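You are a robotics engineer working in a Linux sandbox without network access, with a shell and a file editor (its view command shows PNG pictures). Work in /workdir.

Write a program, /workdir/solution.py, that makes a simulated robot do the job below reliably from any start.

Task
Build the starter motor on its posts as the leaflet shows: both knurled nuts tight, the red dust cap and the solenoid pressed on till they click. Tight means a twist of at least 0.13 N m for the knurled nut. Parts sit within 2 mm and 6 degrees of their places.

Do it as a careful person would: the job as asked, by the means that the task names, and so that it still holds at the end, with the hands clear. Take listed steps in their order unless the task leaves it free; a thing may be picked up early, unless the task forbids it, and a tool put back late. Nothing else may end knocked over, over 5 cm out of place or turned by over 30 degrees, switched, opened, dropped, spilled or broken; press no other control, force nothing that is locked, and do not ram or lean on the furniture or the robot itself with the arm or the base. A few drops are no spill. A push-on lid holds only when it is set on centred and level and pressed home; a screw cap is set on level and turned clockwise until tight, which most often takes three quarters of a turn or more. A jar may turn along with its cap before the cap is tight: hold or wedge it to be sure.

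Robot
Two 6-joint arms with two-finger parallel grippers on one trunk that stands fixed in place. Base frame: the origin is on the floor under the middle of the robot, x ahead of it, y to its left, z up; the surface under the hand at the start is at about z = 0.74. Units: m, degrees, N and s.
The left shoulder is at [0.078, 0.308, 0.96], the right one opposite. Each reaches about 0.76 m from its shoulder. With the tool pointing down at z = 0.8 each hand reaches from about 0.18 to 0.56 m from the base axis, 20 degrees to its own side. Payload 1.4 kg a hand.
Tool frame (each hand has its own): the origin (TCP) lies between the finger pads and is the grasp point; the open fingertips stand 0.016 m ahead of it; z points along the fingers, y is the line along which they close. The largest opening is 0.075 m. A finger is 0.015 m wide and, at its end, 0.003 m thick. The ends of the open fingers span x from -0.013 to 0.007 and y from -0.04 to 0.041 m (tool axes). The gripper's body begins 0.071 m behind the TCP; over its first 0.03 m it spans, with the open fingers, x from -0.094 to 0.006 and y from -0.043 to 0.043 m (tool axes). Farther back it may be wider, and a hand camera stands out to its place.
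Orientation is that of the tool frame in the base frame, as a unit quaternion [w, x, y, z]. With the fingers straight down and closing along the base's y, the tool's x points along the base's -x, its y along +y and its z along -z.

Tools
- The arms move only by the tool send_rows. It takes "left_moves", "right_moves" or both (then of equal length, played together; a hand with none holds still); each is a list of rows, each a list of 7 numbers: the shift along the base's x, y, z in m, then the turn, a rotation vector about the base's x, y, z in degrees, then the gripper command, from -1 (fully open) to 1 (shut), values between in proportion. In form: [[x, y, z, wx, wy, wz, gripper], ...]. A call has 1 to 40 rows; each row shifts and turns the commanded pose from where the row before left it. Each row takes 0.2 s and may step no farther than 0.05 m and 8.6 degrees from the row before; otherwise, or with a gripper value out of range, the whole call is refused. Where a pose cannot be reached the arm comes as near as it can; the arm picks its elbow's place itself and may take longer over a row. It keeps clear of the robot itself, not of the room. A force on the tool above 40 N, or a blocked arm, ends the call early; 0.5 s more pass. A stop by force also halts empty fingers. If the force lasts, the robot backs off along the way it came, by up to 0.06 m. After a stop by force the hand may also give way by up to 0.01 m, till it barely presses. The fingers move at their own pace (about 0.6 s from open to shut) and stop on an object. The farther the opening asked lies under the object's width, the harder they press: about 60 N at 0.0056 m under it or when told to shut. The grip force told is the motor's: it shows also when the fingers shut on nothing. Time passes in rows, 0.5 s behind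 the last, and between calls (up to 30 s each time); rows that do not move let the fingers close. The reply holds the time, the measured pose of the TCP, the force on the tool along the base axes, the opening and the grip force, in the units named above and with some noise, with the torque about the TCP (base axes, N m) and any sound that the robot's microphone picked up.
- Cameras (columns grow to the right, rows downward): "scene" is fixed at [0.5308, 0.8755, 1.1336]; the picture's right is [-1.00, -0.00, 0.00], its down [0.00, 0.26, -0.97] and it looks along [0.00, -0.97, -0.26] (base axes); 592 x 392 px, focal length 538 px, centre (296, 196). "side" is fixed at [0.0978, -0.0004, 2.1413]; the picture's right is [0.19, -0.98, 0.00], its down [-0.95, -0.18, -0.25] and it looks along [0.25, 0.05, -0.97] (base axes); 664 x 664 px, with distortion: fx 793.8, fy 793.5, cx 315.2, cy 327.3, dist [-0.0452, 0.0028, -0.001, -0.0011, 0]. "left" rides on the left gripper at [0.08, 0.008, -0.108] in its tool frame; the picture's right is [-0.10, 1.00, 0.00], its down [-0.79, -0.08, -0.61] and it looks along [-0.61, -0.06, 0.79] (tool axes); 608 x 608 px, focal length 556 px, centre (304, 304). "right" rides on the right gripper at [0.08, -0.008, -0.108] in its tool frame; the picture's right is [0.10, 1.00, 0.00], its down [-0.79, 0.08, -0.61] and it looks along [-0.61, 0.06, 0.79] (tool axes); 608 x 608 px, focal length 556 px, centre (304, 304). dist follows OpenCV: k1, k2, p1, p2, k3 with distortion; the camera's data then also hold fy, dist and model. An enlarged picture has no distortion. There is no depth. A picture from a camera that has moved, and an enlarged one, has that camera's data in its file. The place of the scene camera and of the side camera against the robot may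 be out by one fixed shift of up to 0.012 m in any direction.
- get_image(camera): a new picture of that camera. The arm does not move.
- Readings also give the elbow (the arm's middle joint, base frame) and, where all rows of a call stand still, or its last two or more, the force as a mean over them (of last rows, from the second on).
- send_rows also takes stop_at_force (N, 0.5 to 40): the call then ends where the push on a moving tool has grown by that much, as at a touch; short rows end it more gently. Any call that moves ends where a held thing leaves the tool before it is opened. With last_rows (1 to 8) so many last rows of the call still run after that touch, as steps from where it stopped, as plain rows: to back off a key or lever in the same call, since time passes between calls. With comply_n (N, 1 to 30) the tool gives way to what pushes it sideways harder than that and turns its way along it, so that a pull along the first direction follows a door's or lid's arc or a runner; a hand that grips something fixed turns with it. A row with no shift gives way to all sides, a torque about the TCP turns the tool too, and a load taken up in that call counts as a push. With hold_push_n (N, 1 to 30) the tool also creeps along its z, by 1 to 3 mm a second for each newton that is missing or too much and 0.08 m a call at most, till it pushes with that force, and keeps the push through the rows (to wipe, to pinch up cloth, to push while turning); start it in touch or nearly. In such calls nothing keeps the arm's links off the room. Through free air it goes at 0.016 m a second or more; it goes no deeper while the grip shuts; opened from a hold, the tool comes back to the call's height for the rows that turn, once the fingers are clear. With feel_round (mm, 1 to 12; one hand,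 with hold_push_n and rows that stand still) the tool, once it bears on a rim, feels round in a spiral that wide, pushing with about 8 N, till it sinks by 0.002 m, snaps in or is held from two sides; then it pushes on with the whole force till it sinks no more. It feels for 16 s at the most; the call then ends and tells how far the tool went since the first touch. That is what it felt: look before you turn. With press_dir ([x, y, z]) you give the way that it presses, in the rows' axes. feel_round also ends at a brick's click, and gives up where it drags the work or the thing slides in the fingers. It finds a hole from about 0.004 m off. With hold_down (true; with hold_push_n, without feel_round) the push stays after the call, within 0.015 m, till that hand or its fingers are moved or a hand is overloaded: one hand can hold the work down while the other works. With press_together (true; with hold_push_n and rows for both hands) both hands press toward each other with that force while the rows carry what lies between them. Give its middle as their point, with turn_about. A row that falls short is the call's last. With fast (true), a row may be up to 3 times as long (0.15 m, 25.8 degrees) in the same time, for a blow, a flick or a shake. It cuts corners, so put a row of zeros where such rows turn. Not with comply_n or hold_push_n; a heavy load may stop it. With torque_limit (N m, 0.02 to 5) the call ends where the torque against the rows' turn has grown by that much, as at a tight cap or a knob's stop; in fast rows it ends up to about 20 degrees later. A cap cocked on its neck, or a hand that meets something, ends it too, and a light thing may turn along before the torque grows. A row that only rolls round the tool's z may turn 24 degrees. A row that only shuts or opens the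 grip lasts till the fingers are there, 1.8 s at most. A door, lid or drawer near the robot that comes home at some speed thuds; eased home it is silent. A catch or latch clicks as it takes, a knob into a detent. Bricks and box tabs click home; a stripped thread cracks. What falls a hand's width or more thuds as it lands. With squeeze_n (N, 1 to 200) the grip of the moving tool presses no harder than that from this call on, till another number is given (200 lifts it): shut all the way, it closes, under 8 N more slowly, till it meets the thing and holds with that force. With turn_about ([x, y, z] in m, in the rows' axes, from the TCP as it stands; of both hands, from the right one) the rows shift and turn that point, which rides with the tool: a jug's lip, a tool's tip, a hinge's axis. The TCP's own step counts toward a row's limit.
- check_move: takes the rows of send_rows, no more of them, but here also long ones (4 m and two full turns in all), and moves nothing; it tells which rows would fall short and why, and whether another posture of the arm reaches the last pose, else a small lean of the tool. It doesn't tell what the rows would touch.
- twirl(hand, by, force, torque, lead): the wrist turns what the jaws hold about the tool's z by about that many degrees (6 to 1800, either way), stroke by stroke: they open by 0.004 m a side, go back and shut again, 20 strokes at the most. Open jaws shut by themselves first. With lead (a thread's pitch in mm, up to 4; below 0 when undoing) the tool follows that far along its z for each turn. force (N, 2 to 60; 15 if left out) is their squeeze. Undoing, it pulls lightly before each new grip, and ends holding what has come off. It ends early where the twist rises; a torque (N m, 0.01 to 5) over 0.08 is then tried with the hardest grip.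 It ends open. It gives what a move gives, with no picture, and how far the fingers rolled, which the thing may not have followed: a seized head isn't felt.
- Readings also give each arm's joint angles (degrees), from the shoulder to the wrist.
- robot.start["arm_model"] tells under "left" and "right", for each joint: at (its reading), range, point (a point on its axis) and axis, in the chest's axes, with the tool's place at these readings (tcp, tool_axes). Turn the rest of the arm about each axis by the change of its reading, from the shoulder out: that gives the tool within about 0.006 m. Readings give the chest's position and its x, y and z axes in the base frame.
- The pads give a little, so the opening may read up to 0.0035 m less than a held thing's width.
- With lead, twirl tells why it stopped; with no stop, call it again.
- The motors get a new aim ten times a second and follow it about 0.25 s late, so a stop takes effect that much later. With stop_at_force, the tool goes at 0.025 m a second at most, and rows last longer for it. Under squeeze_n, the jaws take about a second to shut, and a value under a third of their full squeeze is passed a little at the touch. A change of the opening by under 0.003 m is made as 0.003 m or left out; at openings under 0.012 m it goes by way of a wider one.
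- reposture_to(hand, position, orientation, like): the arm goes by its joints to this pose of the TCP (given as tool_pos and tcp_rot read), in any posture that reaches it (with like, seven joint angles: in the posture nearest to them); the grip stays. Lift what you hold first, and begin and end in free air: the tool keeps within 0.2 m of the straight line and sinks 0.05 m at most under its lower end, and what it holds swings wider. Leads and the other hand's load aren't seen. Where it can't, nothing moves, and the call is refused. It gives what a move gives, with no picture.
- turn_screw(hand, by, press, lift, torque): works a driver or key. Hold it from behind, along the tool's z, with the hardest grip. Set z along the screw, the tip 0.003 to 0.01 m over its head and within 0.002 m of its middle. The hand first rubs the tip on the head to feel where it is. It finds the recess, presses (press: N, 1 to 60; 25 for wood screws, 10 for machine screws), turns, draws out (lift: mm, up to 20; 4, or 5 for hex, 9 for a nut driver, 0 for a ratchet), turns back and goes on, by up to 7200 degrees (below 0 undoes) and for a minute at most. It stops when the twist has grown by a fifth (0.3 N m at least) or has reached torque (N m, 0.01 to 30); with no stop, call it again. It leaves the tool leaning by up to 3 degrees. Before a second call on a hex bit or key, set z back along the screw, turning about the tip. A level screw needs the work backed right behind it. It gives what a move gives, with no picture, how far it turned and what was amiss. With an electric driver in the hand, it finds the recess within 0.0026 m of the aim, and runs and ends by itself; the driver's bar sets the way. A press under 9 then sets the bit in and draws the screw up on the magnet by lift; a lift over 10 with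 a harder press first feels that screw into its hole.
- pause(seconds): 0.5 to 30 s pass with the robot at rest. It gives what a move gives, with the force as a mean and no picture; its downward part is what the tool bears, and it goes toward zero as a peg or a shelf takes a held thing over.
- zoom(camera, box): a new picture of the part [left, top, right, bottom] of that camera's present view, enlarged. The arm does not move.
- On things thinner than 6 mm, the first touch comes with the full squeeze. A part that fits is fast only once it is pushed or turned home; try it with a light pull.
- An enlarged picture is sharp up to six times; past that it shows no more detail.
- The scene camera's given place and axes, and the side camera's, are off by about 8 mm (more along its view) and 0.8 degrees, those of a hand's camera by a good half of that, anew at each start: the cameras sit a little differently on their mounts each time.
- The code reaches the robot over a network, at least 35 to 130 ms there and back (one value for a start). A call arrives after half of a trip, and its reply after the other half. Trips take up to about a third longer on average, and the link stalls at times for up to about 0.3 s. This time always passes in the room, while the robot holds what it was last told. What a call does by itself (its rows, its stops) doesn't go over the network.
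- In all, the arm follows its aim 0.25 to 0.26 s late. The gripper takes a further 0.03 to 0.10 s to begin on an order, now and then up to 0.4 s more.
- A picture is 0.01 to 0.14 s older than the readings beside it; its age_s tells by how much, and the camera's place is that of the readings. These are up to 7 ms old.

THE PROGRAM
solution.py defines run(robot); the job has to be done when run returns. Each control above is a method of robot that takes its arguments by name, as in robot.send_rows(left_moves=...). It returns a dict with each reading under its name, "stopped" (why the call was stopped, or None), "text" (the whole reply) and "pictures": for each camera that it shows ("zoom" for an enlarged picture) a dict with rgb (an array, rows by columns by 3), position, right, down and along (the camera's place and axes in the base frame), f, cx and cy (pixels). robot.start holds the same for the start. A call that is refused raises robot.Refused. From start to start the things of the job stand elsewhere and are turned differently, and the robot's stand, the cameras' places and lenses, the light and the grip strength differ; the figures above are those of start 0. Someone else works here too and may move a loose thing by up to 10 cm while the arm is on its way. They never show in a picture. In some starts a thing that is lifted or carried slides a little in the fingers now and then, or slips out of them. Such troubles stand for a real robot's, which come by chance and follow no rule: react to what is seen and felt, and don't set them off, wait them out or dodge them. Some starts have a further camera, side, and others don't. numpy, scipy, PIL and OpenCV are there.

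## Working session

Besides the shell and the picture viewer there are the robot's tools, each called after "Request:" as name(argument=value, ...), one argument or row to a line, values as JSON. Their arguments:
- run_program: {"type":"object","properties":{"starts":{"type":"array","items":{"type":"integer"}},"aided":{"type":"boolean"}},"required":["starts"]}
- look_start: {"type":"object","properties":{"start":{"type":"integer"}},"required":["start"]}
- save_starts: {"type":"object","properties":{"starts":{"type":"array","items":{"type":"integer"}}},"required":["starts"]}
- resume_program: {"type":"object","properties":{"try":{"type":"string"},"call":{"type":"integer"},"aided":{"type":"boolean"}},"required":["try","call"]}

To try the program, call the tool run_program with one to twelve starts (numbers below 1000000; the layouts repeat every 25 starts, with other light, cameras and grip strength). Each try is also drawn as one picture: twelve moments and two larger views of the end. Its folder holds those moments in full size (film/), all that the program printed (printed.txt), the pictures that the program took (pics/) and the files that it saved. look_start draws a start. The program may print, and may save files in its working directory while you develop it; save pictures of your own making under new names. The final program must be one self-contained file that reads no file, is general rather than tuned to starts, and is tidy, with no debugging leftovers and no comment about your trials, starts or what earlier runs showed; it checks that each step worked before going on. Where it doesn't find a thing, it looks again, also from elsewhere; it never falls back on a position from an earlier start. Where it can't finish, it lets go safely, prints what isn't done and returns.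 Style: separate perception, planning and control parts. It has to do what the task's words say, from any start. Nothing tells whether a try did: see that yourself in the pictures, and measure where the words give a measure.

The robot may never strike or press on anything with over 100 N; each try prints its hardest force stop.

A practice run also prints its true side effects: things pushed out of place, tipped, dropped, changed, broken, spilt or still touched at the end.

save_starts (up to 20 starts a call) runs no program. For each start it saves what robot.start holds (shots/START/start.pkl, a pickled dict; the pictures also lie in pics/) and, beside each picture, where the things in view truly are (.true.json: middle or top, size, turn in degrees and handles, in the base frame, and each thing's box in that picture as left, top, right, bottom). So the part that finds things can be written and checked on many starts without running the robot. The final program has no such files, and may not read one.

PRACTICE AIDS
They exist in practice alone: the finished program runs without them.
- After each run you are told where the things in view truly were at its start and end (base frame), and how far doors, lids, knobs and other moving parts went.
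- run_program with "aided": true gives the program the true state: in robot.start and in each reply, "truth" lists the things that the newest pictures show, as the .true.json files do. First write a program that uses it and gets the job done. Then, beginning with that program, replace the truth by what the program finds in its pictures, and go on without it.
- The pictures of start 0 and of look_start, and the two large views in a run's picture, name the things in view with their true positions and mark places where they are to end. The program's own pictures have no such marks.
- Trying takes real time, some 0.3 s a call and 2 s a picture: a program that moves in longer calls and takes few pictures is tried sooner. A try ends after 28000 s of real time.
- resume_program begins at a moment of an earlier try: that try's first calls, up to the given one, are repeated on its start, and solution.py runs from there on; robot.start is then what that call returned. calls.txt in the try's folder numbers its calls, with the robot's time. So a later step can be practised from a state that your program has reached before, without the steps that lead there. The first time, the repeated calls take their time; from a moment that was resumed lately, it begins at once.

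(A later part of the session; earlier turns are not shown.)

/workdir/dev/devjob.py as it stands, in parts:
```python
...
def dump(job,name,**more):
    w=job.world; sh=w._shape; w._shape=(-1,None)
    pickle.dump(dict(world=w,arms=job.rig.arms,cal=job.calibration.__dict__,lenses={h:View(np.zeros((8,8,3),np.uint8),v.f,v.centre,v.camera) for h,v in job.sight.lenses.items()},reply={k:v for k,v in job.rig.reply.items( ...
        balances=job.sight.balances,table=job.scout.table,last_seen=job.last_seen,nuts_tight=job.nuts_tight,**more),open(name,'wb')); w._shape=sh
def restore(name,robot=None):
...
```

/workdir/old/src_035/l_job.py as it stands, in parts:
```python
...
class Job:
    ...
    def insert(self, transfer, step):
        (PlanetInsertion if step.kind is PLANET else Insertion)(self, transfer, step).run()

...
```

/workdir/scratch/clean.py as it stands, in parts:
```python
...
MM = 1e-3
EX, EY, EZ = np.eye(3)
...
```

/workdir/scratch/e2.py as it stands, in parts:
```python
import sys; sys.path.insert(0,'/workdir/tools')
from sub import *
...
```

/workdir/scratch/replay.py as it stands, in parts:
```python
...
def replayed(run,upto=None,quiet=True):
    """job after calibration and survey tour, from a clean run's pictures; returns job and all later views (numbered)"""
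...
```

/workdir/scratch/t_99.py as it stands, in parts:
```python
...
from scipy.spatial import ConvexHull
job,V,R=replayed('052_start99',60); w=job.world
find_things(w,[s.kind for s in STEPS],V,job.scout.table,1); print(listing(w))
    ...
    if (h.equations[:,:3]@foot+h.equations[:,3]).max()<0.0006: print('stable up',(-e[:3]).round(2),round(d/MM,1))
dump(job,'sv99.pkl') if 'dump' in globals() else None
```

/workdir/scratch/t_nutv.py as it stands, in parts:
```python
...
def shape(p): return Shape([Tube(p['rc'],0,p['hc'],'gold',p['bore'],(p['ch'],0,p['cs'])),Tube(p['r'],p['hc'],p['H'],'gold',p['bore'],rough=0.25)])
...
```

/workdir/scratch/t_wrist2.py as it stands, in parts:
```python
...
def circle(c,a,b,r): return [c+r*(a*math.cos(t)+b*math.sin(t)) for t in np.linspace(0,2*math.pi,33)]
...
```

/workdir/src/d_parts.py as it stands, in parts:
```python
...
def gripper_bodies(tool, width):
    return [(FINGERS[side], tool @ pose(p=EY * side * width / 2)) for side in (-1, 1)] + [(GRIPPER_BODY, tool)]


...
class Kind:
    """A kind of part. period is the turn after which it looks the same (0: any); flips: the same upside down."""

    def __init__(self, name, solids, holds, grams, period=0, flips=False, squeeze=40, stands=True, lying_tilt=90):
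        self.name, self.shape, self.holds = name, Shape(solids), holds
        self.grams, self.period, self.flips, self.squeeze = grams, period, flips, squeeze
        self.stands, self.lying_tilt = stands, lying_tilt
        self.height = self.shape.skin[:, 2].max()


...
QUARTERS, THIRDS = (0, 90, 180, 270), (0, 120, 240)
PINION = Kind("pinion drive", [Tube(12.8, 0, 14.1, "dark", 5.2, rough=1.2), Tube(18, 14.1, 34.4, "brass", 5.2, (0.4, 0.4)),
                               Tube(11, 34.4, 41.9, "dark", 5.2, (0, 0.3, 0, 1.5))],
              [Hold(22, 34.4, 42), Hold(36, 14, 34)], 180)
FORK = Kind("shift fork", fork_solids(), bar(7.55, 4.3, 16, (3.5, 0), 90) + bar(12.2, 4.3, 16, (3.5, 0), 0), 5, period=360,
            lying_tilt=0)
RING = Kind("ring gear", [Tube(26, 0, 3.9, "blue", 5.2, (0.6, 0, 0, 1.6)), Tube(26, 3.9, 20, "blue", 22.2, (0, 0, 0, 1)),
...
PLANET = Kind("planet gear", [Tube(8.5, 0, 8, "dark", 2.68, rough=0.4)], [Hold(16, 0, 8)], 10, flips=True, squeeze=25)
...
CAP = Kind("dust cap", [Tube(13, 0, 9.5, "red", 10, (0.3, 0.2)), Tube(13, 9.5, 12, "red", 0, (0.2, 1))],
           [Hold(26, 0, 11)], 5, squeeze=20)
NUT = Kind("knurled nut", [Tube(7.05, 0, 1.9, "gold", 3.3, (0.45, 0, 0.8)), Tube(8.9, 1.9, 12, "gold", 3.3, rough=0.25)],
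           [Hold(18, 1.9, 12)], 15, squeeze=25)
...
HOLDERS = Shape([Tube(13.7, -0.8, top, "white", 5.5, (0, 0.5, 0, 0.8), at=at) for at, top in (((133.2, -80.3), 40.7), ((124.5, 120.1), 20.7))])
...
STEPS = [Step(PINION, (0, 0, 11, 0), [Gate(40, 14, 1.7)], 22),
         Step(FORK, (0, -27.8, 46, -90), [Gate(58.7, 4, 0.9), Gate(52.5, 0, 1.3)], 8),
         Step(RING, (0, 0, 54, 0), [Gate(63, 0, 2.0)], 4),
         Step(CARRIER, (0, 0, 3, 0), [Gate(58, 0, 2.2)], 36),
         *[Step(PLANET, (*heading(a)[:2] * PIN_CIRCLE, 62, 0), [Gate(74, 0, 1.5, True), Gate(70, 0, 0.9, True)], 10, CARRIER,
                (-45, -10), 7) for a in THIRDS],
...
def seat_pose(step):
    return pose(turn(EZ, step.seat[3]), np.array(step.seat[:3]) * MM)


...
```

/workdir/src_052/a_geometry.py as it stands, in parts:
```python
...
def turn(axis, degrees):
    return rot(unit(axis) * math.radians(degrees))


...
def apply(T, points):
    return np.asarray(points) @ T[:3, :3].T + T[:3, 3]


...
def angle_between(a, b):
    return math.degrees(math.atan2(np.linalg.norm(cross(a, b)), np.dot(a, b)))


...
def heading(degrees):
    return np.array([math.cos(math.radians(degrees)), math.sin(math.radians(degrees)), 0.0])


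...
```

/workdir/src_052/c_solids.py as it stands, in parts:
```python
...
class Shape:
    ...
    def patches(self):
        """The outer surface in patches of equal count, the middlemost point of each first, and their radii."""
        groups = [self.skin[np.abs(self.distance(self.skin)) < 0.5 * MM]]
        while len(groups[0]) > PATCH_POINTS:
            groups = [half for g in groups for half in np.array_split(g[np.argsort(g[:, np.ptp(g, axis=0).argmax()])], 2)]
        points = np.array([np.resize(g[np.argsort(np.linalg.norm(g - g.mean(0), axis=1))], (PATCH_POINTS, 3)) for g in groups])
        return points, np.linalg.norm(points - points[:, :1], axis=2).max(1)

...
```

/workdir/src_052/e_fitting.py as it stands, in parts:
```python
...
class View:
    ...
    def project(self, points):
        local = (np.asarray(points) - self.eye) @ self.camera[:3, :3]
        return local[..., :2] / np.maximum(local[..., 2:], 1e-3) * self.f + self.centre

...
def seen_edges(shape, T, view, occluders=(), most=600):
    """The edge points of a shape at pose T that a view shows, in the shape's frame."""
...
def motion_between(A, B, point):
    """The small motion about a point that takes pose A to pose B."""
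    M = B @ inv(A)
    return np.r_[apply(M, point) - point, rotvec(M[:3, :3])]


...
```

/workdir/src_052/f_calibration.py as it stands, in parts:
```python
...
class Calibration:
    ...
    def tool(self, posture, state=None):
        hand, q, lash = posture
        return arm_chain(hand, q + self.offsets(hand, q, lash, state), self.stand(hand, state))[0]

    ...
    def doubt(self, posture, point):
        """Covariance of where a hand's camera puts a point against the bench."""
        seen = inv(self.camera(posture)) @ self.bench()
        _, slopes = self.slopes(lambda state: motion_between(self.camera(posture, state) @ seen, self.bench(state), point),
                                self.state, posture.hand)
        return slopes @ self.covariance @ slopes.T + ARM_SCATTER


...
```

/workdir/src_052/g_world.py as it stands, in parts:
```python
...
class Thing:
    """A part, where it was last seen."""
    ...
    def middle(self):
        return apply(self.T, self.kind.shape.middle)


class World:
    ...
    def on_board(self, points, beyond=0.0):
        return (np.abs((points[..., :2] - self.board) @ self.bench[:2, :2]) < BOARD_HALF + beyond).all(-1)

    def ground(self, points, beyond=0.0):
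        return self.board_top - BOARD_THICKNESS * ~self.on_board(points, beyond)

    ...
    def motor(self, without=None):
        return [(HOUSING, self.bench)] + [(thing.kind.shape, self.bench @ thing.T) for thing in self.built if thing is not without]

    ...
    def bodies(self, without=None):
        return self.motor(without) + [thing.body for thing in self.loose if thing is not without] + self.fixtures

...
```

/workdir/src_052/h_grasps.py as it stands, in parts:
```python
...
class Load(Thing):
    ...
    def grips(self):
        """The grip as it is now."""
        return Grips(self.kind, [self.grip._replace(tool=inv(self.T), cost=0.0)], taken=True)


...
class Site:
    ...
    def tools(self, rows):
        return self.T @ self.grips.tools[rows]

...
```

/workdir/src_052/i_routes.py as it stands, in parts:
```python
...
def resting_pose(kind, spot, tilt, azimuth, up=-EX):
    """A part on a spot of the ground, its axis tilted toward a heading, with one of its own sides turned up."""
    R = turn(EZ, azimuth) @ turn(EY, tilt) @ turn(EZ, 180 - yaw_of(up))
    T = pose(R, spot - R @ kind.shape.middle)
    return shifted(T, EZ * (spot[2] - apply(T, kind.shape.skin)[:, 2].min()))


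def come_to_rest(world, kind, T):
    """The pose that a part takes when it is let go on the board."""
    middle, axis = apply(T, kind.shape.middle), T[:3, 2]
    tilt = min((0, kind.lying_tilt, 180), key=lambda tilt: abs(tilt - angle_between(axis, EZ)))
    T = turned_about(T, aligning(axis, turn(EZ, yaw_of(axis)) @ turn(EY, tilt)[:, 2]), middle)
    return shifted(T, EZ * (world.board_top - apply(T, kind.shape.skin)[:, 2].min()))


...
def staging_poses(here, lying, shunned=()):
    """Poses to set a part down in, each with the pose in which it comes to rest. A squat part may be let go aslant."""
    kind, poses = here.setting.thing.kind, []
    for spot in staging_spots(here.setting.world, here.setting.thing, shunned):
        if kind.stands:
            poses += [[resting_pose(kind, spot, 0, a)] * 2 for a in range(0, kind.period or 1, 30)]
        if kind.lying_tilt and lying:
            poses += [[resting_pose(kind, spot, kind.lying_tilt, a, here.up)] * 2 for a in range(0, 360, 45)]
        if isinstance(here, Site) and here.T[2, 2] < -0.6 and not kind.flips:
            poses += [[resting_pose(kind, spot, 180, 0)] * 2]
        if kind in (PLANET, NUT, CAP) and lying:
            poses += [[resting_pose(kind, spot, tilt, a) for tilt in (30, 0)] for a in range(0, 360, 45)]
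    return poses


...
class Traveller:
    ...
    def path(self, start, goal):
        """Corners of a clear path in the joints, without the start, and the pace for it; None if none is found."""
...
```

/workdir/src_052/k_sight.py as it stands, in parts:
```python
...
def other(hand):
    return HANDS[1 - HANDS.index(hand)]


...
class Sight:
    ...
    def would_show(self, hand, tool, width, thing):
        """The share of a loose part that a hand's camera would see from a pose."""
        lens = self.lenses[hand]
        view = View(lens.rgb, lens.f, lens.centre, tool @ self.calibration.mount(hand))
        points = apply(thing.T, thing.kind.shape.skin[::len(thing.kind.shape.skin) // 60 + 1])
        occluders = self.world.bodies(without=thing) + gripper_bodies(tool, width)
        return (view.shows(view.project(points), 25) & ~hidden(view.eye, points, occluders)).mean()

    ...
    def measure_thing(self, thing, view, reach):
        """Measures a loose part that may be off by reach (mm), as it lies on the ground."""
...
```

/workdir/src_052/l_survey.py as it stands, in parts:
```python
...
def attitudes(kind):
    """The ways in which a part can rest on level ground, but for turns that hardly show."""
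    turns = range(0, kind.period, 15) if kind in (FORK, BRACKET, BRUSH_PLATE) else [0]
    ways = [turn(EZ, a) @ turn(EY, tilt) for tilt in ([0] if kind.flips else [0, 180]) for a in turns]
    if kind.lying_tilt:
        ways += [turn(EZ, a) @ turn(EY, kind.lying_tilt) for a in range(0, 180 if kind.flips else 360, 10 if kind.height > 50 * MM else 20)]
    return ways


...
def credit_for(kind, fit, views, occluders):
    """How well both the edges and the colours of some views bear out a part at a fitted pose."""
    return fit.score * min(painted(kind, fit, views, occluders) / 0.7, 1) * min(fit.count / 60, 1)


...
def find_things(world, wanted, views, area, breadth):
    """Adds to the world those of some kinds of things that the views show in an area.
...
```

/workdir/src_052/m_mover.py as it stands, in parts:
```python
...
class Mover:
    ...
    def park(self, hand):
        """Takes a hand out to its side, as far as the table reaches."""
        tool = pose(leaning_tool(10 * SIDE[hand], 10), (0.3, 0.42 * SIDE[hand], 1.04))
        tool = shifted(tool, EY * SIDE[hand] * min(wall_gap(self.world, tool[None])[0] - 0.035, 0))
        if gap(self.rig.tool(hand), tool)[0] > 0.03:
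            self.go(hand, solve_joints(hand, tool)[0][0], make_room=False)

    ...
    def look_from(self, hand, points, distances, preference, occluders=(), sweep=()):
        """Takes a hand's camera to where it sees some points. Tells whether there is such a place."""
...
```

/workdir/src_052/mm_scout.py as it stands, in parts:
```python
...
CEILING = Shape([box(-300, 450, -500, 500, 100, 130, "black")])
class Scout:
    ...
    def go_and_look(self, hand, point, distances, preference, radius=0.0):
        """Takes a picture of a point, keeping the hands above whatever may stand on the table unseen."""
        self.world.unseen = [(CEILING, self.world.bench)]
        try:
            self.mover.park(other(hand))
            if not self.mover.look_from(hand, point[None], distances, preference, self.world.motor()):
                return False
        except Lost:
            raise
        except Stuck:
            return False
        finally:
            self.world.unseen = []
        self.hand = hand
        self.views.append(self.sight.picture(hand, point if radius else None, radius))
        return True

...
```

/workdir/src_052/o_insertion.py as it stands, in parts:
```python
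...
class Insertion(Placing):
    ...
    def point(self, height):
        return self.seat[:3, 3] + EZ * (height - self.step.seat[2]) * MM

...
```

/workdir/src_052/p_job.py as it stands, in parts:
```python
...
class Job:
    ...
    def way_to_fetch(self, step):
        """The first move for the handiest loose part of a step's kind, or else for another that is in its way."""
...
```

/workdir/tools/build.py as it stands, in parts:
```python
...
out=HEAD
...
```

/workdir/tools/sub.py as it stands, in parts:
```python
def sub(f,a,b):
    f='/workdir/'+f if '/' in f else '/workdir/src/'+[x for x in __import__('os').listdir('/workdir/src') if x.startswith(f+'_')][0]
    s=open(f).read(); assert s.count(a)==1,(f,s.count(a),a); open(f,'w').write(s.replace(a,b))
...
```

```bash
cd /workdir/scratch; grep -n "def measure_thing" -A16 ../src/k_sight.py; cat > t_99b.py <<'E'
from t_f50 import *
job=restore('sv99.pkl'); w=job.world
from replay import replayed, listing
job,V,R=replayed('052_start99',25); w=job.world
find_things(w,[s.kind for s in STEPS],V,job.scout.table,1)
N={v.n:v for v in R}; print(list(N))
f=[t for t in w.loose if t.kind is FORK][0]
dump(job,'sv99.pkl',views=V,rest=R)
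v=N[111]; tool=job.calibration.tool(v.posture); print('tool',tool.round(3))
print('share',job.sight.would_show('left',tool,0.025,f))
v.doubt_point=f.middle; v.doubt=job.calibration.doubt(v.posture,f.middle); v.hands=gripper_bodies(tool,0.025)
fit=job.sight.measure_thing(f,v,10); occ=w.bodies(without=f)
print(fit.score,fit.count,motion_between(f.T,fit.T,f.middle)*np.r_[[1000]*3,[57.3]*3],motion_between(f.T,fit.seen_at[0],f.middle)*np.r_[[1000]*3,[57.3]*3],credit_for(FORK,fit,[v],occ))
img=v.rgb[:,:,::-1].copy()
for T,c in ((f.T,(0,0,255)),(fit.seen_at[0],(0,255,0))):
    for p in v.project(seen_edges(FORK.shape,T,v,occ)[0]): cv2.circle(img,tuple(p.round().astype(int).tolist()),1,c,-1)
cv2.imwrite('m.png',cv2.resize(img[:260],None,fx=2,fy=2))
for t in [f]: print(t.middle/MM,t.T[2,:3])
E
python3 t_99b.py
```

```text
248:    def measure_thing(self, thing, view, reach):
249-        """Measures a loose part that may be off by reach (mm), as it lies on the ground."""
250-        shape = thing.kind.shape
251-        occluders = self.loads() + self.world.bodies(without=thing)
252-        _, shift = slide_search(shape, thing.T, view, reach, occluders, grain=0.5, most=300)
253-        start = swung(thing.T, view, shift, thing.middle)
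254-        prior = stiffness((4, 4, 0.7), (3, 3, 6))
255-        return fit_part(thing.kind, start, [view], prior, occluders, 2.5, expected=thing.T, most=900)
[56, 58, 61, 64, 66, 71, 85, 86, 89, 90, 105, 106, 111, 123, 129, 130, 133, 135, 137, 142, 144, 146, 148, 151, 153]
tool [[-0.55  0.3   0.78  0.67]
 [ 0.39  0.92 -0.08  0.05]
 [-0.74  0.26 -0.62  0.8 ]
 [ 0.    0.    0.    1.  ]]
share 0.7454545454545455
0.5418912788691643 167.0 [ 3.26  2.48  0.45 -0.37  0.22 -1.25] [ 3.51  2.69  1.22 -0.34  0.19 -1.26] 0.4789352370376389
[670.46  54.89 755.94] [-0.26 -0.44  0.86]
```

View /workdir/scratch/m.png

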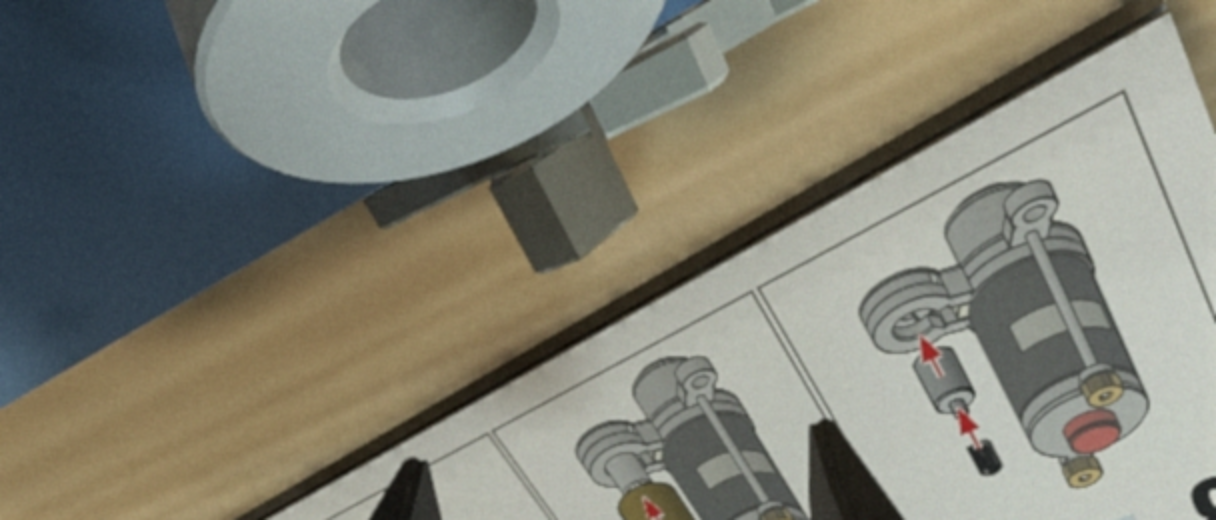

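```bash
cd /workdir/scratch; cat > t_99c.py <<'E'
from t_f50 import *
job=restore('sv99.pkl'); w=job.world
N={v.n:v for v in job.saved['rest']}
f=[t for t in w.loose if t.kind is FORK][0]
v=N[111]; tool=job.calibration.tool(v.posture)
v.doubt_point=f.middle; v.doubt=job.calibration.doubt(v.posture,f.middle); v.hands=gripper_bodies(tool,0.025)
fit=job.sight.measure_thing(f,v,10); occ=w.bodies(without=f)
img=cv2.resize(v.rgb[:,:,::-1].copy(),None,fx=2,fy=2)
for sh,T,c in ((FORK.shape,f.T,(0,0,255)),(FORK.shape,fit.seen_at[0],(0,255,0)),(HOLDERS,w.bench,(255,0,255))):
    for p in v.project(apply(T,seen_edges(sh,T,v,occ if sh is not HOLDERS else [])[0])): cv2.circle(img,tuple((2*p).round().astype(int).tolist()),1,c,-1)
cv2.imwrite('m.png',img[:500])
E
python3 t_99c.py
```

```text
(no output)
```

View /workdir/scratch/m.png

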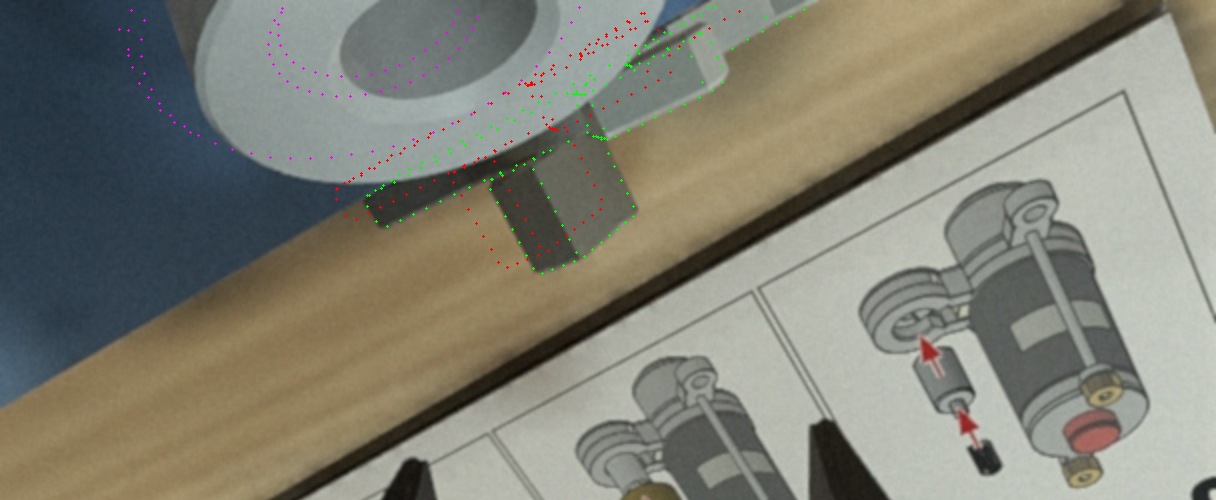

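```bash
cd /workdir; cat tools/sub.py; cat > scratch/e1.py <<'E'
import sys; sys.path.insert(0,'/workdir/tools')
from sub import *
sub('d','''    """A kind of part. period is the turn after which it looks the same (0: any); flips: the same upside down."""

    def __init__(self, name, solids, holds, grams, period=0, flips=False, squeeze=40, stands=True, lying_tilt=90):
''','''    """A kind of part. period is the turn after which it looks the same (0: any); flips: the same upside down.

    sides are the headings about its axis that can be up when it lies, if it isn't round."""

    def __init__(self, name, solids, holds, grams, period=0, flips=False, squeeze=40, stands=True, lying_tilt=90, sides=()):
''')
sub('d','''        self.stands, self.lying_tilt = stands, lying_tilt
        self.height = self.shape.skin[:, 2].max()
''','''        self.stands, self.lying_tilt, self.sides = stands, lying_tilt, sides
        self.height = self.shape.skin[:, 2].max()

    def side_toward(self, up):
        """That side of the part which can be up when it lies, and is nearest to one of its directions."""
        return max(map(heading, self.sides), key=lambda side: side @ up, default=up)
''')
sub('d','''5, period=360,
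            lying_tilt=0)''','''5, period=360,
            lying_tilt=105, sides=(-102.5, 102.5))''')
sub('i','''resting_pose(kind, spot, kind.lying_tilt, a, here.up)] * 2''','''resting_pose(kind, spot, kind.lying_tilt, a, kind.side_toward(here.up))] * 2''')
sub('i','''        if kind in (PLANET, NUT, CAP) and lying:
            poses += [[resting_pose(kind, spot, tilt, a) for tilt in (30, 0)] for a in range(0, 360, 45)]''',
'''        if kind in (PLANET, NUT, CAP, FORK) and lying:
            poses += [[resting_pose(kind, spot, tilt, a, here.up) for tilt in (30, 0)] for a in range(0, 360, 45)]''') if 0 else None
sub('l','''    ways = [turn(EZ, a) @ turn(EY, tilt) for tilt in ([0] if kind.flips else [0, 180]) for a in turns]
    if kind.lying_tilt:
        ways += [turn(EZ, a) @ turn(EY, kind.lying_tilt) for a in range(0, 180 if kind.flips else 360, 10 if kind.height > 50 * MM else 20)]
''','''    ways = [turn(EZ, a) @ turn(EY, tilt) for tilt in ([0] if kind.flips else [0, 195 if kind is FORK else 180]) for a in turns]
    if kind.lying_tilt:
        turns = range(0, 180 if kind.flips else 360, 10 if kind.height > 50 * MM else 20)
        ways += [turn(EZ, a) @ turn(EY, kind.lying_tilt) @ turn(EZ, 180 - side) for a in turns for side in kind.sides or [180]]
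''')
sub('mm','''        self.world.unseen = [(CEILING, self.world.bench)]
        try:
            self.mover.park(other(hand))
            if not self.mover.look_from(hand, point[None], distances, preference, self.world.motor()):''','''        occluders = self.world.motor() + [(HOLDERS, self.world.bench)]
        occluders += [thing.body for thing in self.world.loose if np.linalg.norm(thing.middle - point) > thing.kind.shape.girth]
        points = point + np.vstack([np.zeros(3), *(heading(a) * radius / 3 for a in QUARTERS)])
        self.world.unseen = [(CEILING, self.world.bench)]
        try:
            self.mover.park(other(hand))
            if not self.mover.look_from(hand, points, distances, preference, occluders):''')
E
python3 scratch/e1.py; cd scratch; cat > t_99d.py <<'E'
from t_f50 import *
from replay import listing
job=restore('sv99.pkl'); w=job.world
N={v.n:v for v in job.saved['rest']}
f=[t for t in w.loose if t.kind is FORK][0]; w.doubt(f)
from replay import replayed
_,_,R=replayed('052_start99',40); N={v.n:v for v in R}; print(list(N))
area=np.clip(f.middle[:2]+[[-0.14],[0.14]],*job.scout.table)
for ns in ((133,135,137),(133,135,137,142,144,146),(133,135,137,142,144,146,148,151)):
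  for b in (1,2):
    t0=time.time(); n=len(w.loose); k,h=find_things(w,[FORK],[N[n] for n in ns],area,b); print(ns,b,k,[(t.score,t.T[2,:3].round(2),(t.middle/MM).round(1)) for t in w.loose[n:]+h],'%.1fs'%(time.time()-t0)); got=w.loose[n:]; del w.loose[n:]
w.loose+=got
w.built.append(Thing(PINION,seat_pose(STEPS[0]))); w.loose=[t for t in w.loose if t.kind is not PINION]
dump(job,'w99.pkl')
E
python3 t_99d.py
```

```text
def sub(f,a,b):
    f='/workdir/'+f if '/' in f else '/workdir/src/'+[x for x in __import__('os').listdir('/workdir/src') if x.startswith(f+'_')][0]
    s=open(f).read(); assert s.count(a)==1,(f,s.count(a),a); open(f,'w').write(s.replace(a,b))
def between(f,a,z,b):
    f='/workdir/'+f if '/' in f else '/workdir/src/'+[x for x in __import__('os').listdir('/workdir/src') if x.startswith(f+'_')][0]
    s=open(f).read(); assert s.count(a)==1,(f,s.count(a),a); i=s.index(a); j=s.index(z,i+1) if z else len(s); open(f,'w').write(s[:i]+b+s[j:])
[56, 58, 61, 64, 66, 71, 85, 86, 89, 90, 105, 106, 111, 123, 129, 130, 133, 135, 137, 142, 144, 146, 148, 151, 153, 155, 157, 160, 162, 164, 166, 168, 171, 174, 176, 178, 180, 184, 186, 188]
(133, 135, 137) 1 [] [(np.float64(0.812747890490485), array([-0.2 , -0.94, -0.26]), array([684.9,  62.3, 748.4]))] 1.8s
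(133, 135, 137) 2 [] [(np.float64(0.812747890490485), array([-0.2 , -0.94, -0.26]), array([684.9,  62.3, 748.4]))] 4.2s
(133, 135, 137, 142, 144, 146) 1 [] [(np.float64(0.8384830165304099), array([-0.21, -0.94, -0.26]), array([684.4,  63.2, 748.4]))] 1.7s
(133, 135, 137, 142, 144, 146) 2 [] [(np.float64(0.8384830165304099), array([-0.21, -0.94, -0.26]), array([684.4,  63.2, 748.4]))] 5.1s
(133, 135, 137, 142, 144, 146, 148, 151) 1 [] [(np.float64(0.8076171219044987), array([-0.2 , -0.94, -0.26]), array([684.2,  62.9, 748.4]))] 1.9s
(133, 135, 137, 142, 144, 146, 148, 151) 2 [] [(np.float64(0.8076171219044987), array([-0.2 , -0.94, -0.26]), array([684.2,  62.9, 748.4]))] 5.1s
```

```bash
cd /workdir/scratch; cat > t_99e.py <<'E'
from t_f50 import *
devnote.HOOK[0]=lambda *a,**k:None
def chain(job,step,label):
    w=job.world; out=[]; t0=time.time()
    for k in range(5):
        try: tr=job.way_to_fetch(step)
        except Stuck as e: out.append('NONE'); break
        th=tr.source.thing; tool=tr.source.tools(tr.take.index)
        out.append('%s:%s c%.1f tilt%.0f w%.1f lean%.0f->%s'%(th.kind.name[:5],tr.hand[0],tr.cost,tr.source.grips.tilt[tr.take.index],tr.source.grips.width[tr.take.index]/MM,angle_between(tool[:3,2],-EZ),'SEAT' if tr.target.step else 't%.0f'%angle_between(tr.target.T[:3,2],EZ)))
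        if tr.target.step: break
        th.T=come_to_rest(w,th.kind,tr.target.T)
    print(label,' | '.join(out),'%.0fs'%(time.time()-t0),flush=True)
job=restore('w99.pkl'); devnote.HOOK[0]=lambda *a,**k:None; chain(job,STEPS[1],'as is')
rng=np.random.default_rng(1)
for k in range(14):
    job=restore('w99.pkl'); devnote.HOOK[0]=lambda *a,**k:None; w=job.world; f=[t for t in w.loose if t.kind is FORK][0]
    while 1:
        p=np.r_[rng.uniform(0.33,0.68),rng.uniform(-0.35,0.35),0]; p[2]=w.ground(p)
        if w.on_board(p,0.035)==w.on_board(p,-0.035) and all(np.linalg.norm((apply(T,s.patches()[0][:,0])-p)[:,:2],axis=1).min()>0.045 for s,T in w.bodies(without=f)): break
    az=rng.uniform(0,360)
    f.T=resting_pose(FORK,p,105,az,heading(rng.choice(FORK.sides))) if k%2 else resting_pose(FORK,p,rng.choice([180,200]),az)
    chain(job,STEPS[1],'%s up%s'%((p/MM).round(),f.T[2,:3].round(2)))
E
python3 t_99e.py
```

```text
as is NONE 49s
[509. 315. 739.] up[ 0.34  0.   -0.94] shift:l c2.2 tilt-152 w12.2 lean8->t180 | shift:l c2.1 tilt-178 w12.2 lean2->t180 | shift:l c2.1 tilt-178 w12.2 lean2->t180 | shift:l c2.1 tilt-178 w12.2 lean2->t180 | shift:l c2.1 tilt-178 w12.2 lean2->t180 252s
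[620. -64. 751.] up[-0.21  0.94 -0.26] shift:r c6.1 tilt-77 w7.5 lean30->t105 | shift:r c5.1 tilt-91 w28.0 lean19->t105 | shift:r c5.1 tilt-91 w28.0 lean19->t105 | shift:r c5.1 tilt-91 w28.0 lean19->t105 | shift:r c5.1 tilt-91 w28.0 lean19->t105 178s
Still running in the background as job /tmp/bash_jobs.1000/f79e35e2dbfb (pid 26196).
```

```bash
kill -- -$(cat /tmp/bash_jobs.1000/f79e35e2dbfb/pid); cd /workdir; cat src/j_arms.py; sed -n 1,79p src/m_mover.py; grep -n "class Nudging" -A42 src/o_insertion.py
```

```text
from f_calibration import *
from i_routes import *

FRICTION = np.array([0.16, 0.48, 0.36, 0.25, 0.28, 0.22])
STIFFNESS = np.radians([75, 70, 75, 10.5, 10.5, 10.5])
STEP_SCATTER = np.array([0.16, 0.10, 0.11, 0.10, 0.09, 0.08])
BLOCKING_STRAIN = np.array([1.3, 1.8, 2.0, 4.0, 3.5, 3.0])
JOINT_SETS = np.array(list(itertools.product((False, True), repeat=6))[1:])
SHOULDER_JOINT = np.eye(6)[1]


class Stuck(Exception):
    """Something that was tried did not work out."""


class NoWay(Stuck):
    """An arm has no clear way to where it should go."""


class BadGrip(Stuck):
    """A part can't be put in its place as the hand holds it."""


class Lost(Stuck):
    """A part has left the hand or the place where it was."""

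    def __init__(self, kind, where, how):
        super().__init__(f"the {kind.name} {how}")
        self.kind, self.where = kind, where


def grip_value(opening):
    return float(np.clip(1 - 2 * opening / FULL_OPENING, -1, 1))


class Arm:
    """One arm: what it was told, what it reads, and what it holds.

    Each joint trails its aim by a bias and by its friction, on the side given by way. The orders sent lie beyond
    the aims by what the joints give under a force: the load's weight, less any push. lash tells on which side of its
    play the first joint lies. fix takes the calibrated tool pose to the true one as last seen near here. exit lists
    the points through which the tool gets back into free air."""

    def __init__(self, hand, reply):
        self.hand, self.grip, self.load = hand, -1.0, None
        self.q = joint_reading(reply, hand)
        self.aim, self.told, self.way = self.q.copy(), self.q.copy(), np.zeros(6)
        self.bias, self.friction = np.zeros(6), FRICTION.copy()
        self.lash, self.fix, self.push, self.astray, self.exit = 0.0, np.eye(4), 0.0, False, []
        self.free_twists = []
        self.read(reply)

    def read(self, reply, passing=()):
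        q = joint_reading(reply, self.hand)
        first = [self.q[0], *(p[0] for p in passing if abs(p[0] - q[0]) > 0.8), q[0]]
        for change in np.diff(first):
            self.lash = float(np.clip(self.lash + change * (abs(change) > 0.04) / USUAL_PLAY, -1, 1))
        self.q, self.width = q, reply[self.hand + "_width"]

    def hold(self, load):
        self.load, self.push, self.bias = load, 0.0, self.bias * (self.weight < 0.3)

    @property
    def weight(self):
        return self.load.kind.grams * 9.81e-3 if self.load else 0.0

    @property
    def posture(self):
        return Posture(self.hand, self.q, self.lash)

    @property
    def strain(self):
        """By how many degrees each joint is held back from its aim, beyond what is usual."""
        return self.aim - self.q - self.bias - self.way * self.friction

    def is_held_back(self, by):
        """Whether the joints are strained beyond the usual, so that the tool lags by a distance."""
        lag = jacobian(self.hand, self.q, arm_chain(self.hand, self.q)[0][:3, 3])[:3] @ self.strain
        return bool((np.abs(self.strain) > BLOCKING_STRAIN).any() and np.linalg.norm(lag) > by)

    def learn_trail(self, before):
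        """Learns from how the joints have come to rest after a move through free air."""
        surprise = np.clip(self.strain, -0.8, 0.8) * (np.abs(self.q - before) > 0.15)
        self.bias = np.clip(self.bias + 0.3 * surprise, -1.5, 1.5)
        self.friction = np.clip(self.friction + 0.17 * surprise * self.way, 0.5 * FRICTION, 2.2 * FRICTION)

    def give(self, q, force):
        """By how many degrees the joints give way to a force on the middle of what the hand holds."""
        point = apply(arm_chain(self.hand, q)[0], self.load.middle if self.load else EZ * 0.012)
        return np.degrees(force @ jacobian(self.hand, q, point)[:3]) / STIFFNESS

    def order_for(self, aim):
        return aim + self.give(aim, EZ * (self.weight - self.push))

    def slack_aim(self):
        """An aim that urges the joints on less, so that a jolt leaves the arm where it is."""
        way, self.way = self.way, np.zeros(6)
        return self.aim - way * 0.7 * FRICTION

    def aims_along(self, joints):
        """Aims that take the joints through some angles. Joints that needn't move keep their aims."""
        aim, anchor, aims = self.aim.copy(), self.q.copy(), []
        for q in joints:
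            moved = np.abs(q - anchor) > 0.1
            self.way[moved], anchor[moved] = np.sign(q - anchor)[moved], q[moved]
            aim[moved] = (q + self.bias + self.way * self.friction)[moved]
            aims.append(aim.copy())
        return aims

    def aim_after(self, step):
        """The aim for a small step of some joints. A joint that goes on the same way is always urged further."""
        way = np.sign(step)
        change = self.q + step + self.bias + way * self.friction - self.aim
        change = way * np.maximum(way * change, np.maximum(0.6 * np.abs(step), 0.12))
        self.way = np.where(step != 0, way, self.way)
        return self.aim + change


class Rig:
    """Moves the arms, in true coordinates."""

    def __init__(self, robot, calibration):
        self.robot, self.calibration, self.reply = robot, calibration, robot.start
        self.arms, self.heard = {hand: Arm(hand, robot.start) for hand in HANDS}, ""

    def tool(self, hand):
        arm = self.arms[hand]
        return arm.fix @ self.calibration.tool(arm.posture)

    def joints(self, hand):
        return self.arms[hand].q + self.calibration.offsets(hand, self.arms[hand].q)

    def readings_at(self, hand, joints, lash=0.0):
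        return np.array([q - self.calibration.offsets(hand, q, lash) for q in joints])

    def bodies(self, hand):
        """A hand as shapes, with what it holds."""
        arm, tool = self.arms[hand], self.tool(hand)
        held = [(arm.load.kind.shape, tool @ arm.load.T)] if arm.load else []
        return gripper_bodies(tool, arm.width) + held

    def take_reply(self, reply, aims=None):
        self.reply = reply
        for hand, arm in self.arms.items():
            arm.read(reply, (aims or {}).get(hand, ()))

    def rebase(self, hand):
        arm = self.arms[hand]
        arm.told, arm.way, arm.push, arm.astray = arm.q.copy(), np.zeros(6), 0.0, True
        arm.aim = arm.q - arm.give(arm.q, EZ * arm.weight)

    def resync(self, hand):
        """Gives an arm in free air its order anew, whole, after a move that fell short left that order in doubt."""
        arm = self.arms[hand]
        arm.aim, arm.way = arm.q.copy(), np.zeros(6)
        order = arm.order_for(arm.aim)
        tool = arm_chain(hand, order, AS_READ)[0]
        try:
            self.take_reply(self.robot.reposture_to(hand=hand, position=tool[:3, 3].tolist(), like=np.insert(order, 2, 0).tolist(),
                                                    orientation=np.roll(Rotation.from_matrix(tool[:3, :3]).as_quat(), 1).tolist()))
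            arm.told, arm.bias, arm.astray = order, np.zeros(6), False
        except self.robot.Refused:
            arm.aim = arm.told - arm.give(arm.q, EZ * arm.weight)

    def play(self, aims, pace=1.0, rest=0, free=False, grip=None, **options):
        """Takes the arms through their lists of aims together.

        rest is the number of still rows after the move, and grip their grip; free says that nothing is touched."""
        before = {hand: self.arms[hand].q for hand in aims}
        rows = {}
        for hand, corners in aims.items():
            arm = self.arms[hand]
            tools, orders = [arm_chain(hand, arm.told)[0]], [arm.order_for(aim) for aim in corners]
            for a, b in zip([arm.told, *orders], orders):
                tools += joint_steps(hand, a, b, 0.048 * pace, 8.4 * pace)[1]
            tools = inv(ARM_STANDS[hand]) @ np.array(tools)
            rows[hand] = [[*(b[:3, 3] - a[:3, 3]).tolist(), *np.degrees(rotvec(b[:3, :3] @ a[:3, :3].T)).tolist(), arm.grip]
                          for a, b in zip(tools, tools[1:])]
            arm.aim, arm.told = corners[-1], orders[-1]
        count = max(map(len, rows.values())) + rest
        for hand in rows:
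            self.arms[hand].grip = self.arms[hand].grip if grip is None else grip
            rows[hand] += [[0.0] * 6 + [self.arms[hand].grip]] * (count - len(rows[hand]))
        for first in range(0, count, 40):
            try:
                reply = self.robot.send_rows(**{hand + "_moves": rows[hand][first:first + 40] for hand in rows}, **options)
            except self.robot.Refused as refusal:
                reply = {**self.reply, "stopped": str(refusal), "heard": ""}
            trouble = reply["stopped"] or any(words in reply["text"] for words in ("out of reach", "leant on"))
            self.heard += reply.get("heard") or ""
            self.take_reply(reply, aims if trouble or first + 40 >= count else None)
            for hand, arm in self.arms.items():
                lost = arm.load if arm.load and arm.width < max(0.35 * arm.load.width, arm.load.width - 9 * MM) else None
                if lost or (hand in aims and arm.load and "left the tool" in str(trouble)):
                    lost, arm.load = arm.load, None
                    self.rebase(hand)
                    raise Lost(lost.kind, apply(self.tool(hand), lost.middle), "has left the hand")
            if trouble:
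                for hand in aims:
                    self.rebase(hand)
                note("stopped", text=[line for line in reply["text"].split("\n") if "stopped" in line or "out of reach" in line or "leant" in line])
                raise Stuck("a move was cut short")
        for hand in aims if free else ():
            arm = self.arms[hand]
            if arm.is_held_back(17 * MM):
                note("blocked", strain=arm.strain)
                arm.way = np.zeros(6)
                self.play({hand: [arm.q.copy()]})
                raise Stuck("the hand has met something")
            if not arm.is_held_back(8 * MM):
                arm.learn_trail(before[hand])

    def travel(self, paths, pace=1.0):
        """Follows paths of true joint angles through free air."""
        for hand in paths:
            self.arms[hand].fix, self.arms[hand].exit = np.eye(4), []
            if self.arms[hand].astray:
                self.resync(hand)
        self.play({hand: self.arms[hand].aims_along(self.readings_at(hand, path)) for hand, path in paths.items()}, pace, rest=2, free=True)

    def motor_angles(self, hand, tools):
        """The readings at which the tool is at some true poses."""
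        arm = self.arms[hand]
        joints = solve_joints(hand, inv(arm.fix) @ np.array(tools))[0]
        lash = np.clip(arm.lash + (joints[-1, 0] - self.joints(hand)[0]) / USUAL_PLAY, -1, 1)
        return np.clip(self.readings_at(hand, joints, lash), JOINT_LOW - 1, JOINT_HIGH + 1)

    def follow(self, hand, tools, **options):
        self.play({hand: self.arms[hand].aims_along(self.motor_angles(hand, tools))}, **options)

    def go_straight(self, hand, goal, stride=0.02, **options):
        """Moves the tool along a line, by a stride a row."""
        start = self.tool(hand)
        distance, angle = gap(start, goal)
        shares = np.linspace(0, 1, int(max(distance / stride, angle / 6)) + 2)[1:]
        self.follow(hand, [blend(start, goal, s) for s in shares], **options)

    def step_joints(self, hand, step, **options):
        self.play({hand: [self.arms[hand].aim_after(step)]}, **options)

    def miss(self, hand, goal, point, tolerances):
        """How far a point of the tool is from where a goal pose has it, and the tool's turn, in tolerances."""
        tool = self.tool(hand)
        return motion_between(tool, goal, apply(tool, point)) / in_metres(tolerances)

    def is_within(self, hand, goal, point, tolerances):
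        x, y, z, *turns = self.miss(hand, goal, point, tolerances)
        return max(math.hypot(x, y), abs(z), np.linalg.norm(turns)) < 1

    def settle(self, hand, goal, point, tolerances, tries=5):
        """Brings the tool to a pose within tolerances (mm and degrees, base axes), moving as few joints as it can."""
        for _ in range(tries):
            if self.is_within(hand, goal, point, tolerances):
                return True
            arm = self.arms[hand]
            rates = jacobian(hand, self.joints(hand), apply(self.calibration.tool(arm.posture), point))
            step = surest_step(rates / in_metres(tolerances)[:, None], self.miss(hand, goal, point, tolerances), arm.way)
            self.step_joints(hand, step, rest=1 + int(np.abs(step).max() > 0.6), free=True)
        return self.is_within(hand, goal, point, tolerances)

    def set_opening(self, hand, opening):
        self.arms[hand].grip = grip_value(opening)
        self.play({hand: [self.arms[hand].aim]})

    def let_go(self, hand, opening):
        arm = self.arms[hand]
        arm.hold(None)
        arm.grip = grip_value(opening)
        self.play({hand: [arm.slack_aim()]}, rest=1)

    def shut(self, hand, squeeze):
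        self.play({hand: [self.arms[hand].slack_aim()]}, rest=1, grip=1.0, squeeze_n=squeeze)


def in_metres(tolerances):
    return np.r_[np.array(tolerances[:3]) * MM, np.radians(tolerances[3:])]


def surest_step(rates, miss, way):
    """The step of the joints that is likeliest to end near the goal, given how each joint that moves will scatter."""
    options = []
    for joints in JOINT_SETS:
        used, step = rates[:, joints], np.zeros(6)
        step[joints] = np.linalg.solve(used.T @ used + 0.3 * np.eye(joints.sum()), used.T @ miss)
        scatter = rates * joints * (STEP_SCATTER + 0.04 * (step * way <= 0) + 0.04 * np.abs(step))
        spread, left = scatter @ scatter.T + 0.25 * np.eye(6), miss - rates @ step
        if np.abs(step[joints]).min() > 0.06 or joints.all():
            options.append((left @ np.linalg.solve(spread, left) + np.linalg.slogdet(spread)[1], step))
    return min(options, key=lambda option: option[0])[1]
from l_survey import *


class Mover:
    """Takes the arms through free air."""

    def __init__(self, rig, calibration, world):
        self.rig, self.calibration, self.world = rig, calibration, world

    def traveller(self, hand, opening=None, sweep=()):
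        """sweep lists poses that the other hand is going to take."""
        arm, rival = self.rig.arms[hand], other(hand)
        balls = [arm_balls(rival, q) for q in [self.rig.joints(rival), *(solve_joints(rival, sweep)[0] if len(sweep) else ())]]
        return Traveller(self.world, hand, arm.width if opening is None else opening, arm.load and arm.load.body,
                         tuple(map(np.concatenate, zip(*balls))))

    def set_opening(self, hand, opening):
        """Opens or shuts an empty hand, after lifting it to where there is room for that."""
        rig = self.rig
        if abs(rig.arms[hand].width - opening) > 2 * MM:
            traveller, here = self.traveller(hand), rig.joints(hand)
            widths = sorted((rig.arms[hand].width, opening))
            for joints in [here] + [traveller.lifted(here, up) for up in (0.03, 0.06, 0.1, 0.15)]:
                if traveller.obstacles.clearance(arm_chain(hand, joints)[0][None], *widths)[0] > 7 * MM:
                    break
            if joints is not here:
                self.go(hand, joints)
            rig.set_opening(hand, opening)

    def rise(self, hand):
        """Lifts a hand well above the table, and parks it."""
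        traveller, here = self.traveller(hand), self.rig.joints(hand)
        up = self.world.board_top + 0.16 - self.rig.tool(hand)[2, 3]
        if up > 0.02:
            above = traveller.lifted(here, up)
            if traveller.room(arm_chain(hand, above)[0][None])[0] > 12 * MM:
                self.go(hand, above)
        self.park(hand)

    def park(self, hand):
        """Takes a hand out to its side, as far as the table reaches."""
        tool = pose(leaning_tool(10 * SIDE[hand], 10), (0.3, 0.42 * SIDE[hand], 1.04))
        tool = shifted(tool, EY * SIDE[hand] * min(wall_gap(self.world, tool[None])[0] - 0.035, 0))
        if gap(self.rig.tool(hand), tool)[0] > 0.03:
            self.go(hand, solve_joints(hand, tool)[0][0], make_room=False)

    def park_both(self):
        """Takes both hands up and out to their sides, whichever of them can go first."""
        with contextlib.suppress(NoWay):
            self.rise(HANDS[0])
        for hand in HANDS[::-1]:
            self.rise(hand)

    def go(self, hand, joints, opening=None, make_room=True):
        """Takes an arm to some joint angles, parking the other if that is in the way."""
        if opening is not None:
            self.set_opening(hand, opening)
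        traveller = self.traveller(hand)
        crowded = make_room and traveller.arm_gap(joints) < ARM_MARGIN + 30 * MM
        path = None if crowded else traveller.path(self.rig.joints(hand), joints)
        if path is None and make_room:
            self.park(other(hand))
            path = self.traveller(hand).path(self.rig.joints(hand), joints)
        if path is None:
            raise NoWay("there is no clear way")
        self.rig.travel({hand: path[0]}, path[1] * (0.6 if self.rig.arms[hand].load else 1))

    def go_to(self, hand, tool, opening=None):
        joints, margin = solve_joints(hand, tool)
        if margin[0] < -3:
            raise Stuck("a pose is out of reach")
        self.go(hand, np.clip(joints[0], JOINT_LOW + 3, JOINT_HIGH - 3), opening)

    def make_room(self, hand, sweep):
        """Parks the other arm if it is near any of some poses that a hand is going to take."""
        traveller = self.traveller(hand)
        if min(map(traveller.arm_gap, solve_joints(hand, sweep)[0])) < ARM_MARGIN + 10 * MM:
            self.park(other(hand))

286:class Nudging(Skill):
287-    """Turns the carrier toward its place, by pushing a planet round with one fingertip."""
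288-
289-    def __init__(self, job):
290-        self.sense = -np.sign(job.world.carrier_turn)
291-        self.nudge = best_nudge(job.world, self.sense)
292-        if self.nudge is None:
293-            raise Stuck("there is no way to turn the planet carrier")
294-        super().__init__(job, self.nudge.hand)
295-        self.planned, self.watchers = self.nudge.tool, [self.hand]
296-        self.centre = apply(self.world.bench, PLANET_SET.middle * EZ)
297-        self.point = apply(inv(self.planned), self.centre)
298-
299-    def left_to_turn(self):
300-        self.sight.measure_planets(self.sight.motor_views(self.watchers, self.centre))
301-        return -self.sense * self.world.carrier_turn
302-
303-    def approach(self):
304-        rig, hand, way = self.rig, self.hand, self.nudge.way
305-        sweep = np.array([raised(self.planned, way), self.planned])
306-        self.mover.make_room(hand, sweep)
307-        self.mover.go_to(hand, sweep[0], self.nudge.opening)
308-        points = self.centre + np.array([heading(a) * 17 + EZ * 5 for a in range(0, 360, 45)]) * MM
309-        self.watchers = self.mover.watch(hand, points, self.planned, sweep)
310-        self.arm.exit = [sweep[0, :3, 3]]
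311-        for goal in (raised(self.planned, unit(way) * 12 * MM), raised(self.planned, unit(way) * 6 * MM), self.planned):
312-            self.left_to_turn()
313-            rig.go_straight(hand, goal, 0.006, rest=2, free=True)
314-            rig.settle(hand, goal, self.point, (0.8, 0.8, 0.9, 2, 2, 1.5), 5)
315-
316-    def run(self):
317-        rig, hand, ahead, way = self.rig, self.hand, self.nudge.ahead, self.nudge.way
318-        self.approach()
319-        for _ in range(10):
320-            left = self.left_to_turn()
321-            pushed = motion_between(self.planned, self.tool, self.centre)[:3] @ ahead
322-            note("nudge", left=left, pushed=pushed / MM)
323-            if left < 2 or pushed > NUDGE_SLACK + 5 * MM:
324-                break
325-            pushed += np.clip(0.6 * math.radians(left) * PIN_CIRCLE, 0.6, 1.2) * MM
326-            rig.settle(hand, raised(self.planned, ahead * pushed), self.point, (0.45, 0.45, 0.9, 2, 2, 1.5), 3)
327-        rig.go_straight(hand, raised(self.tool, unit(way) * 3 * MM - ahead * 2 * MM), 0.004, rest=1)
328-        self.withdraw(way)
```

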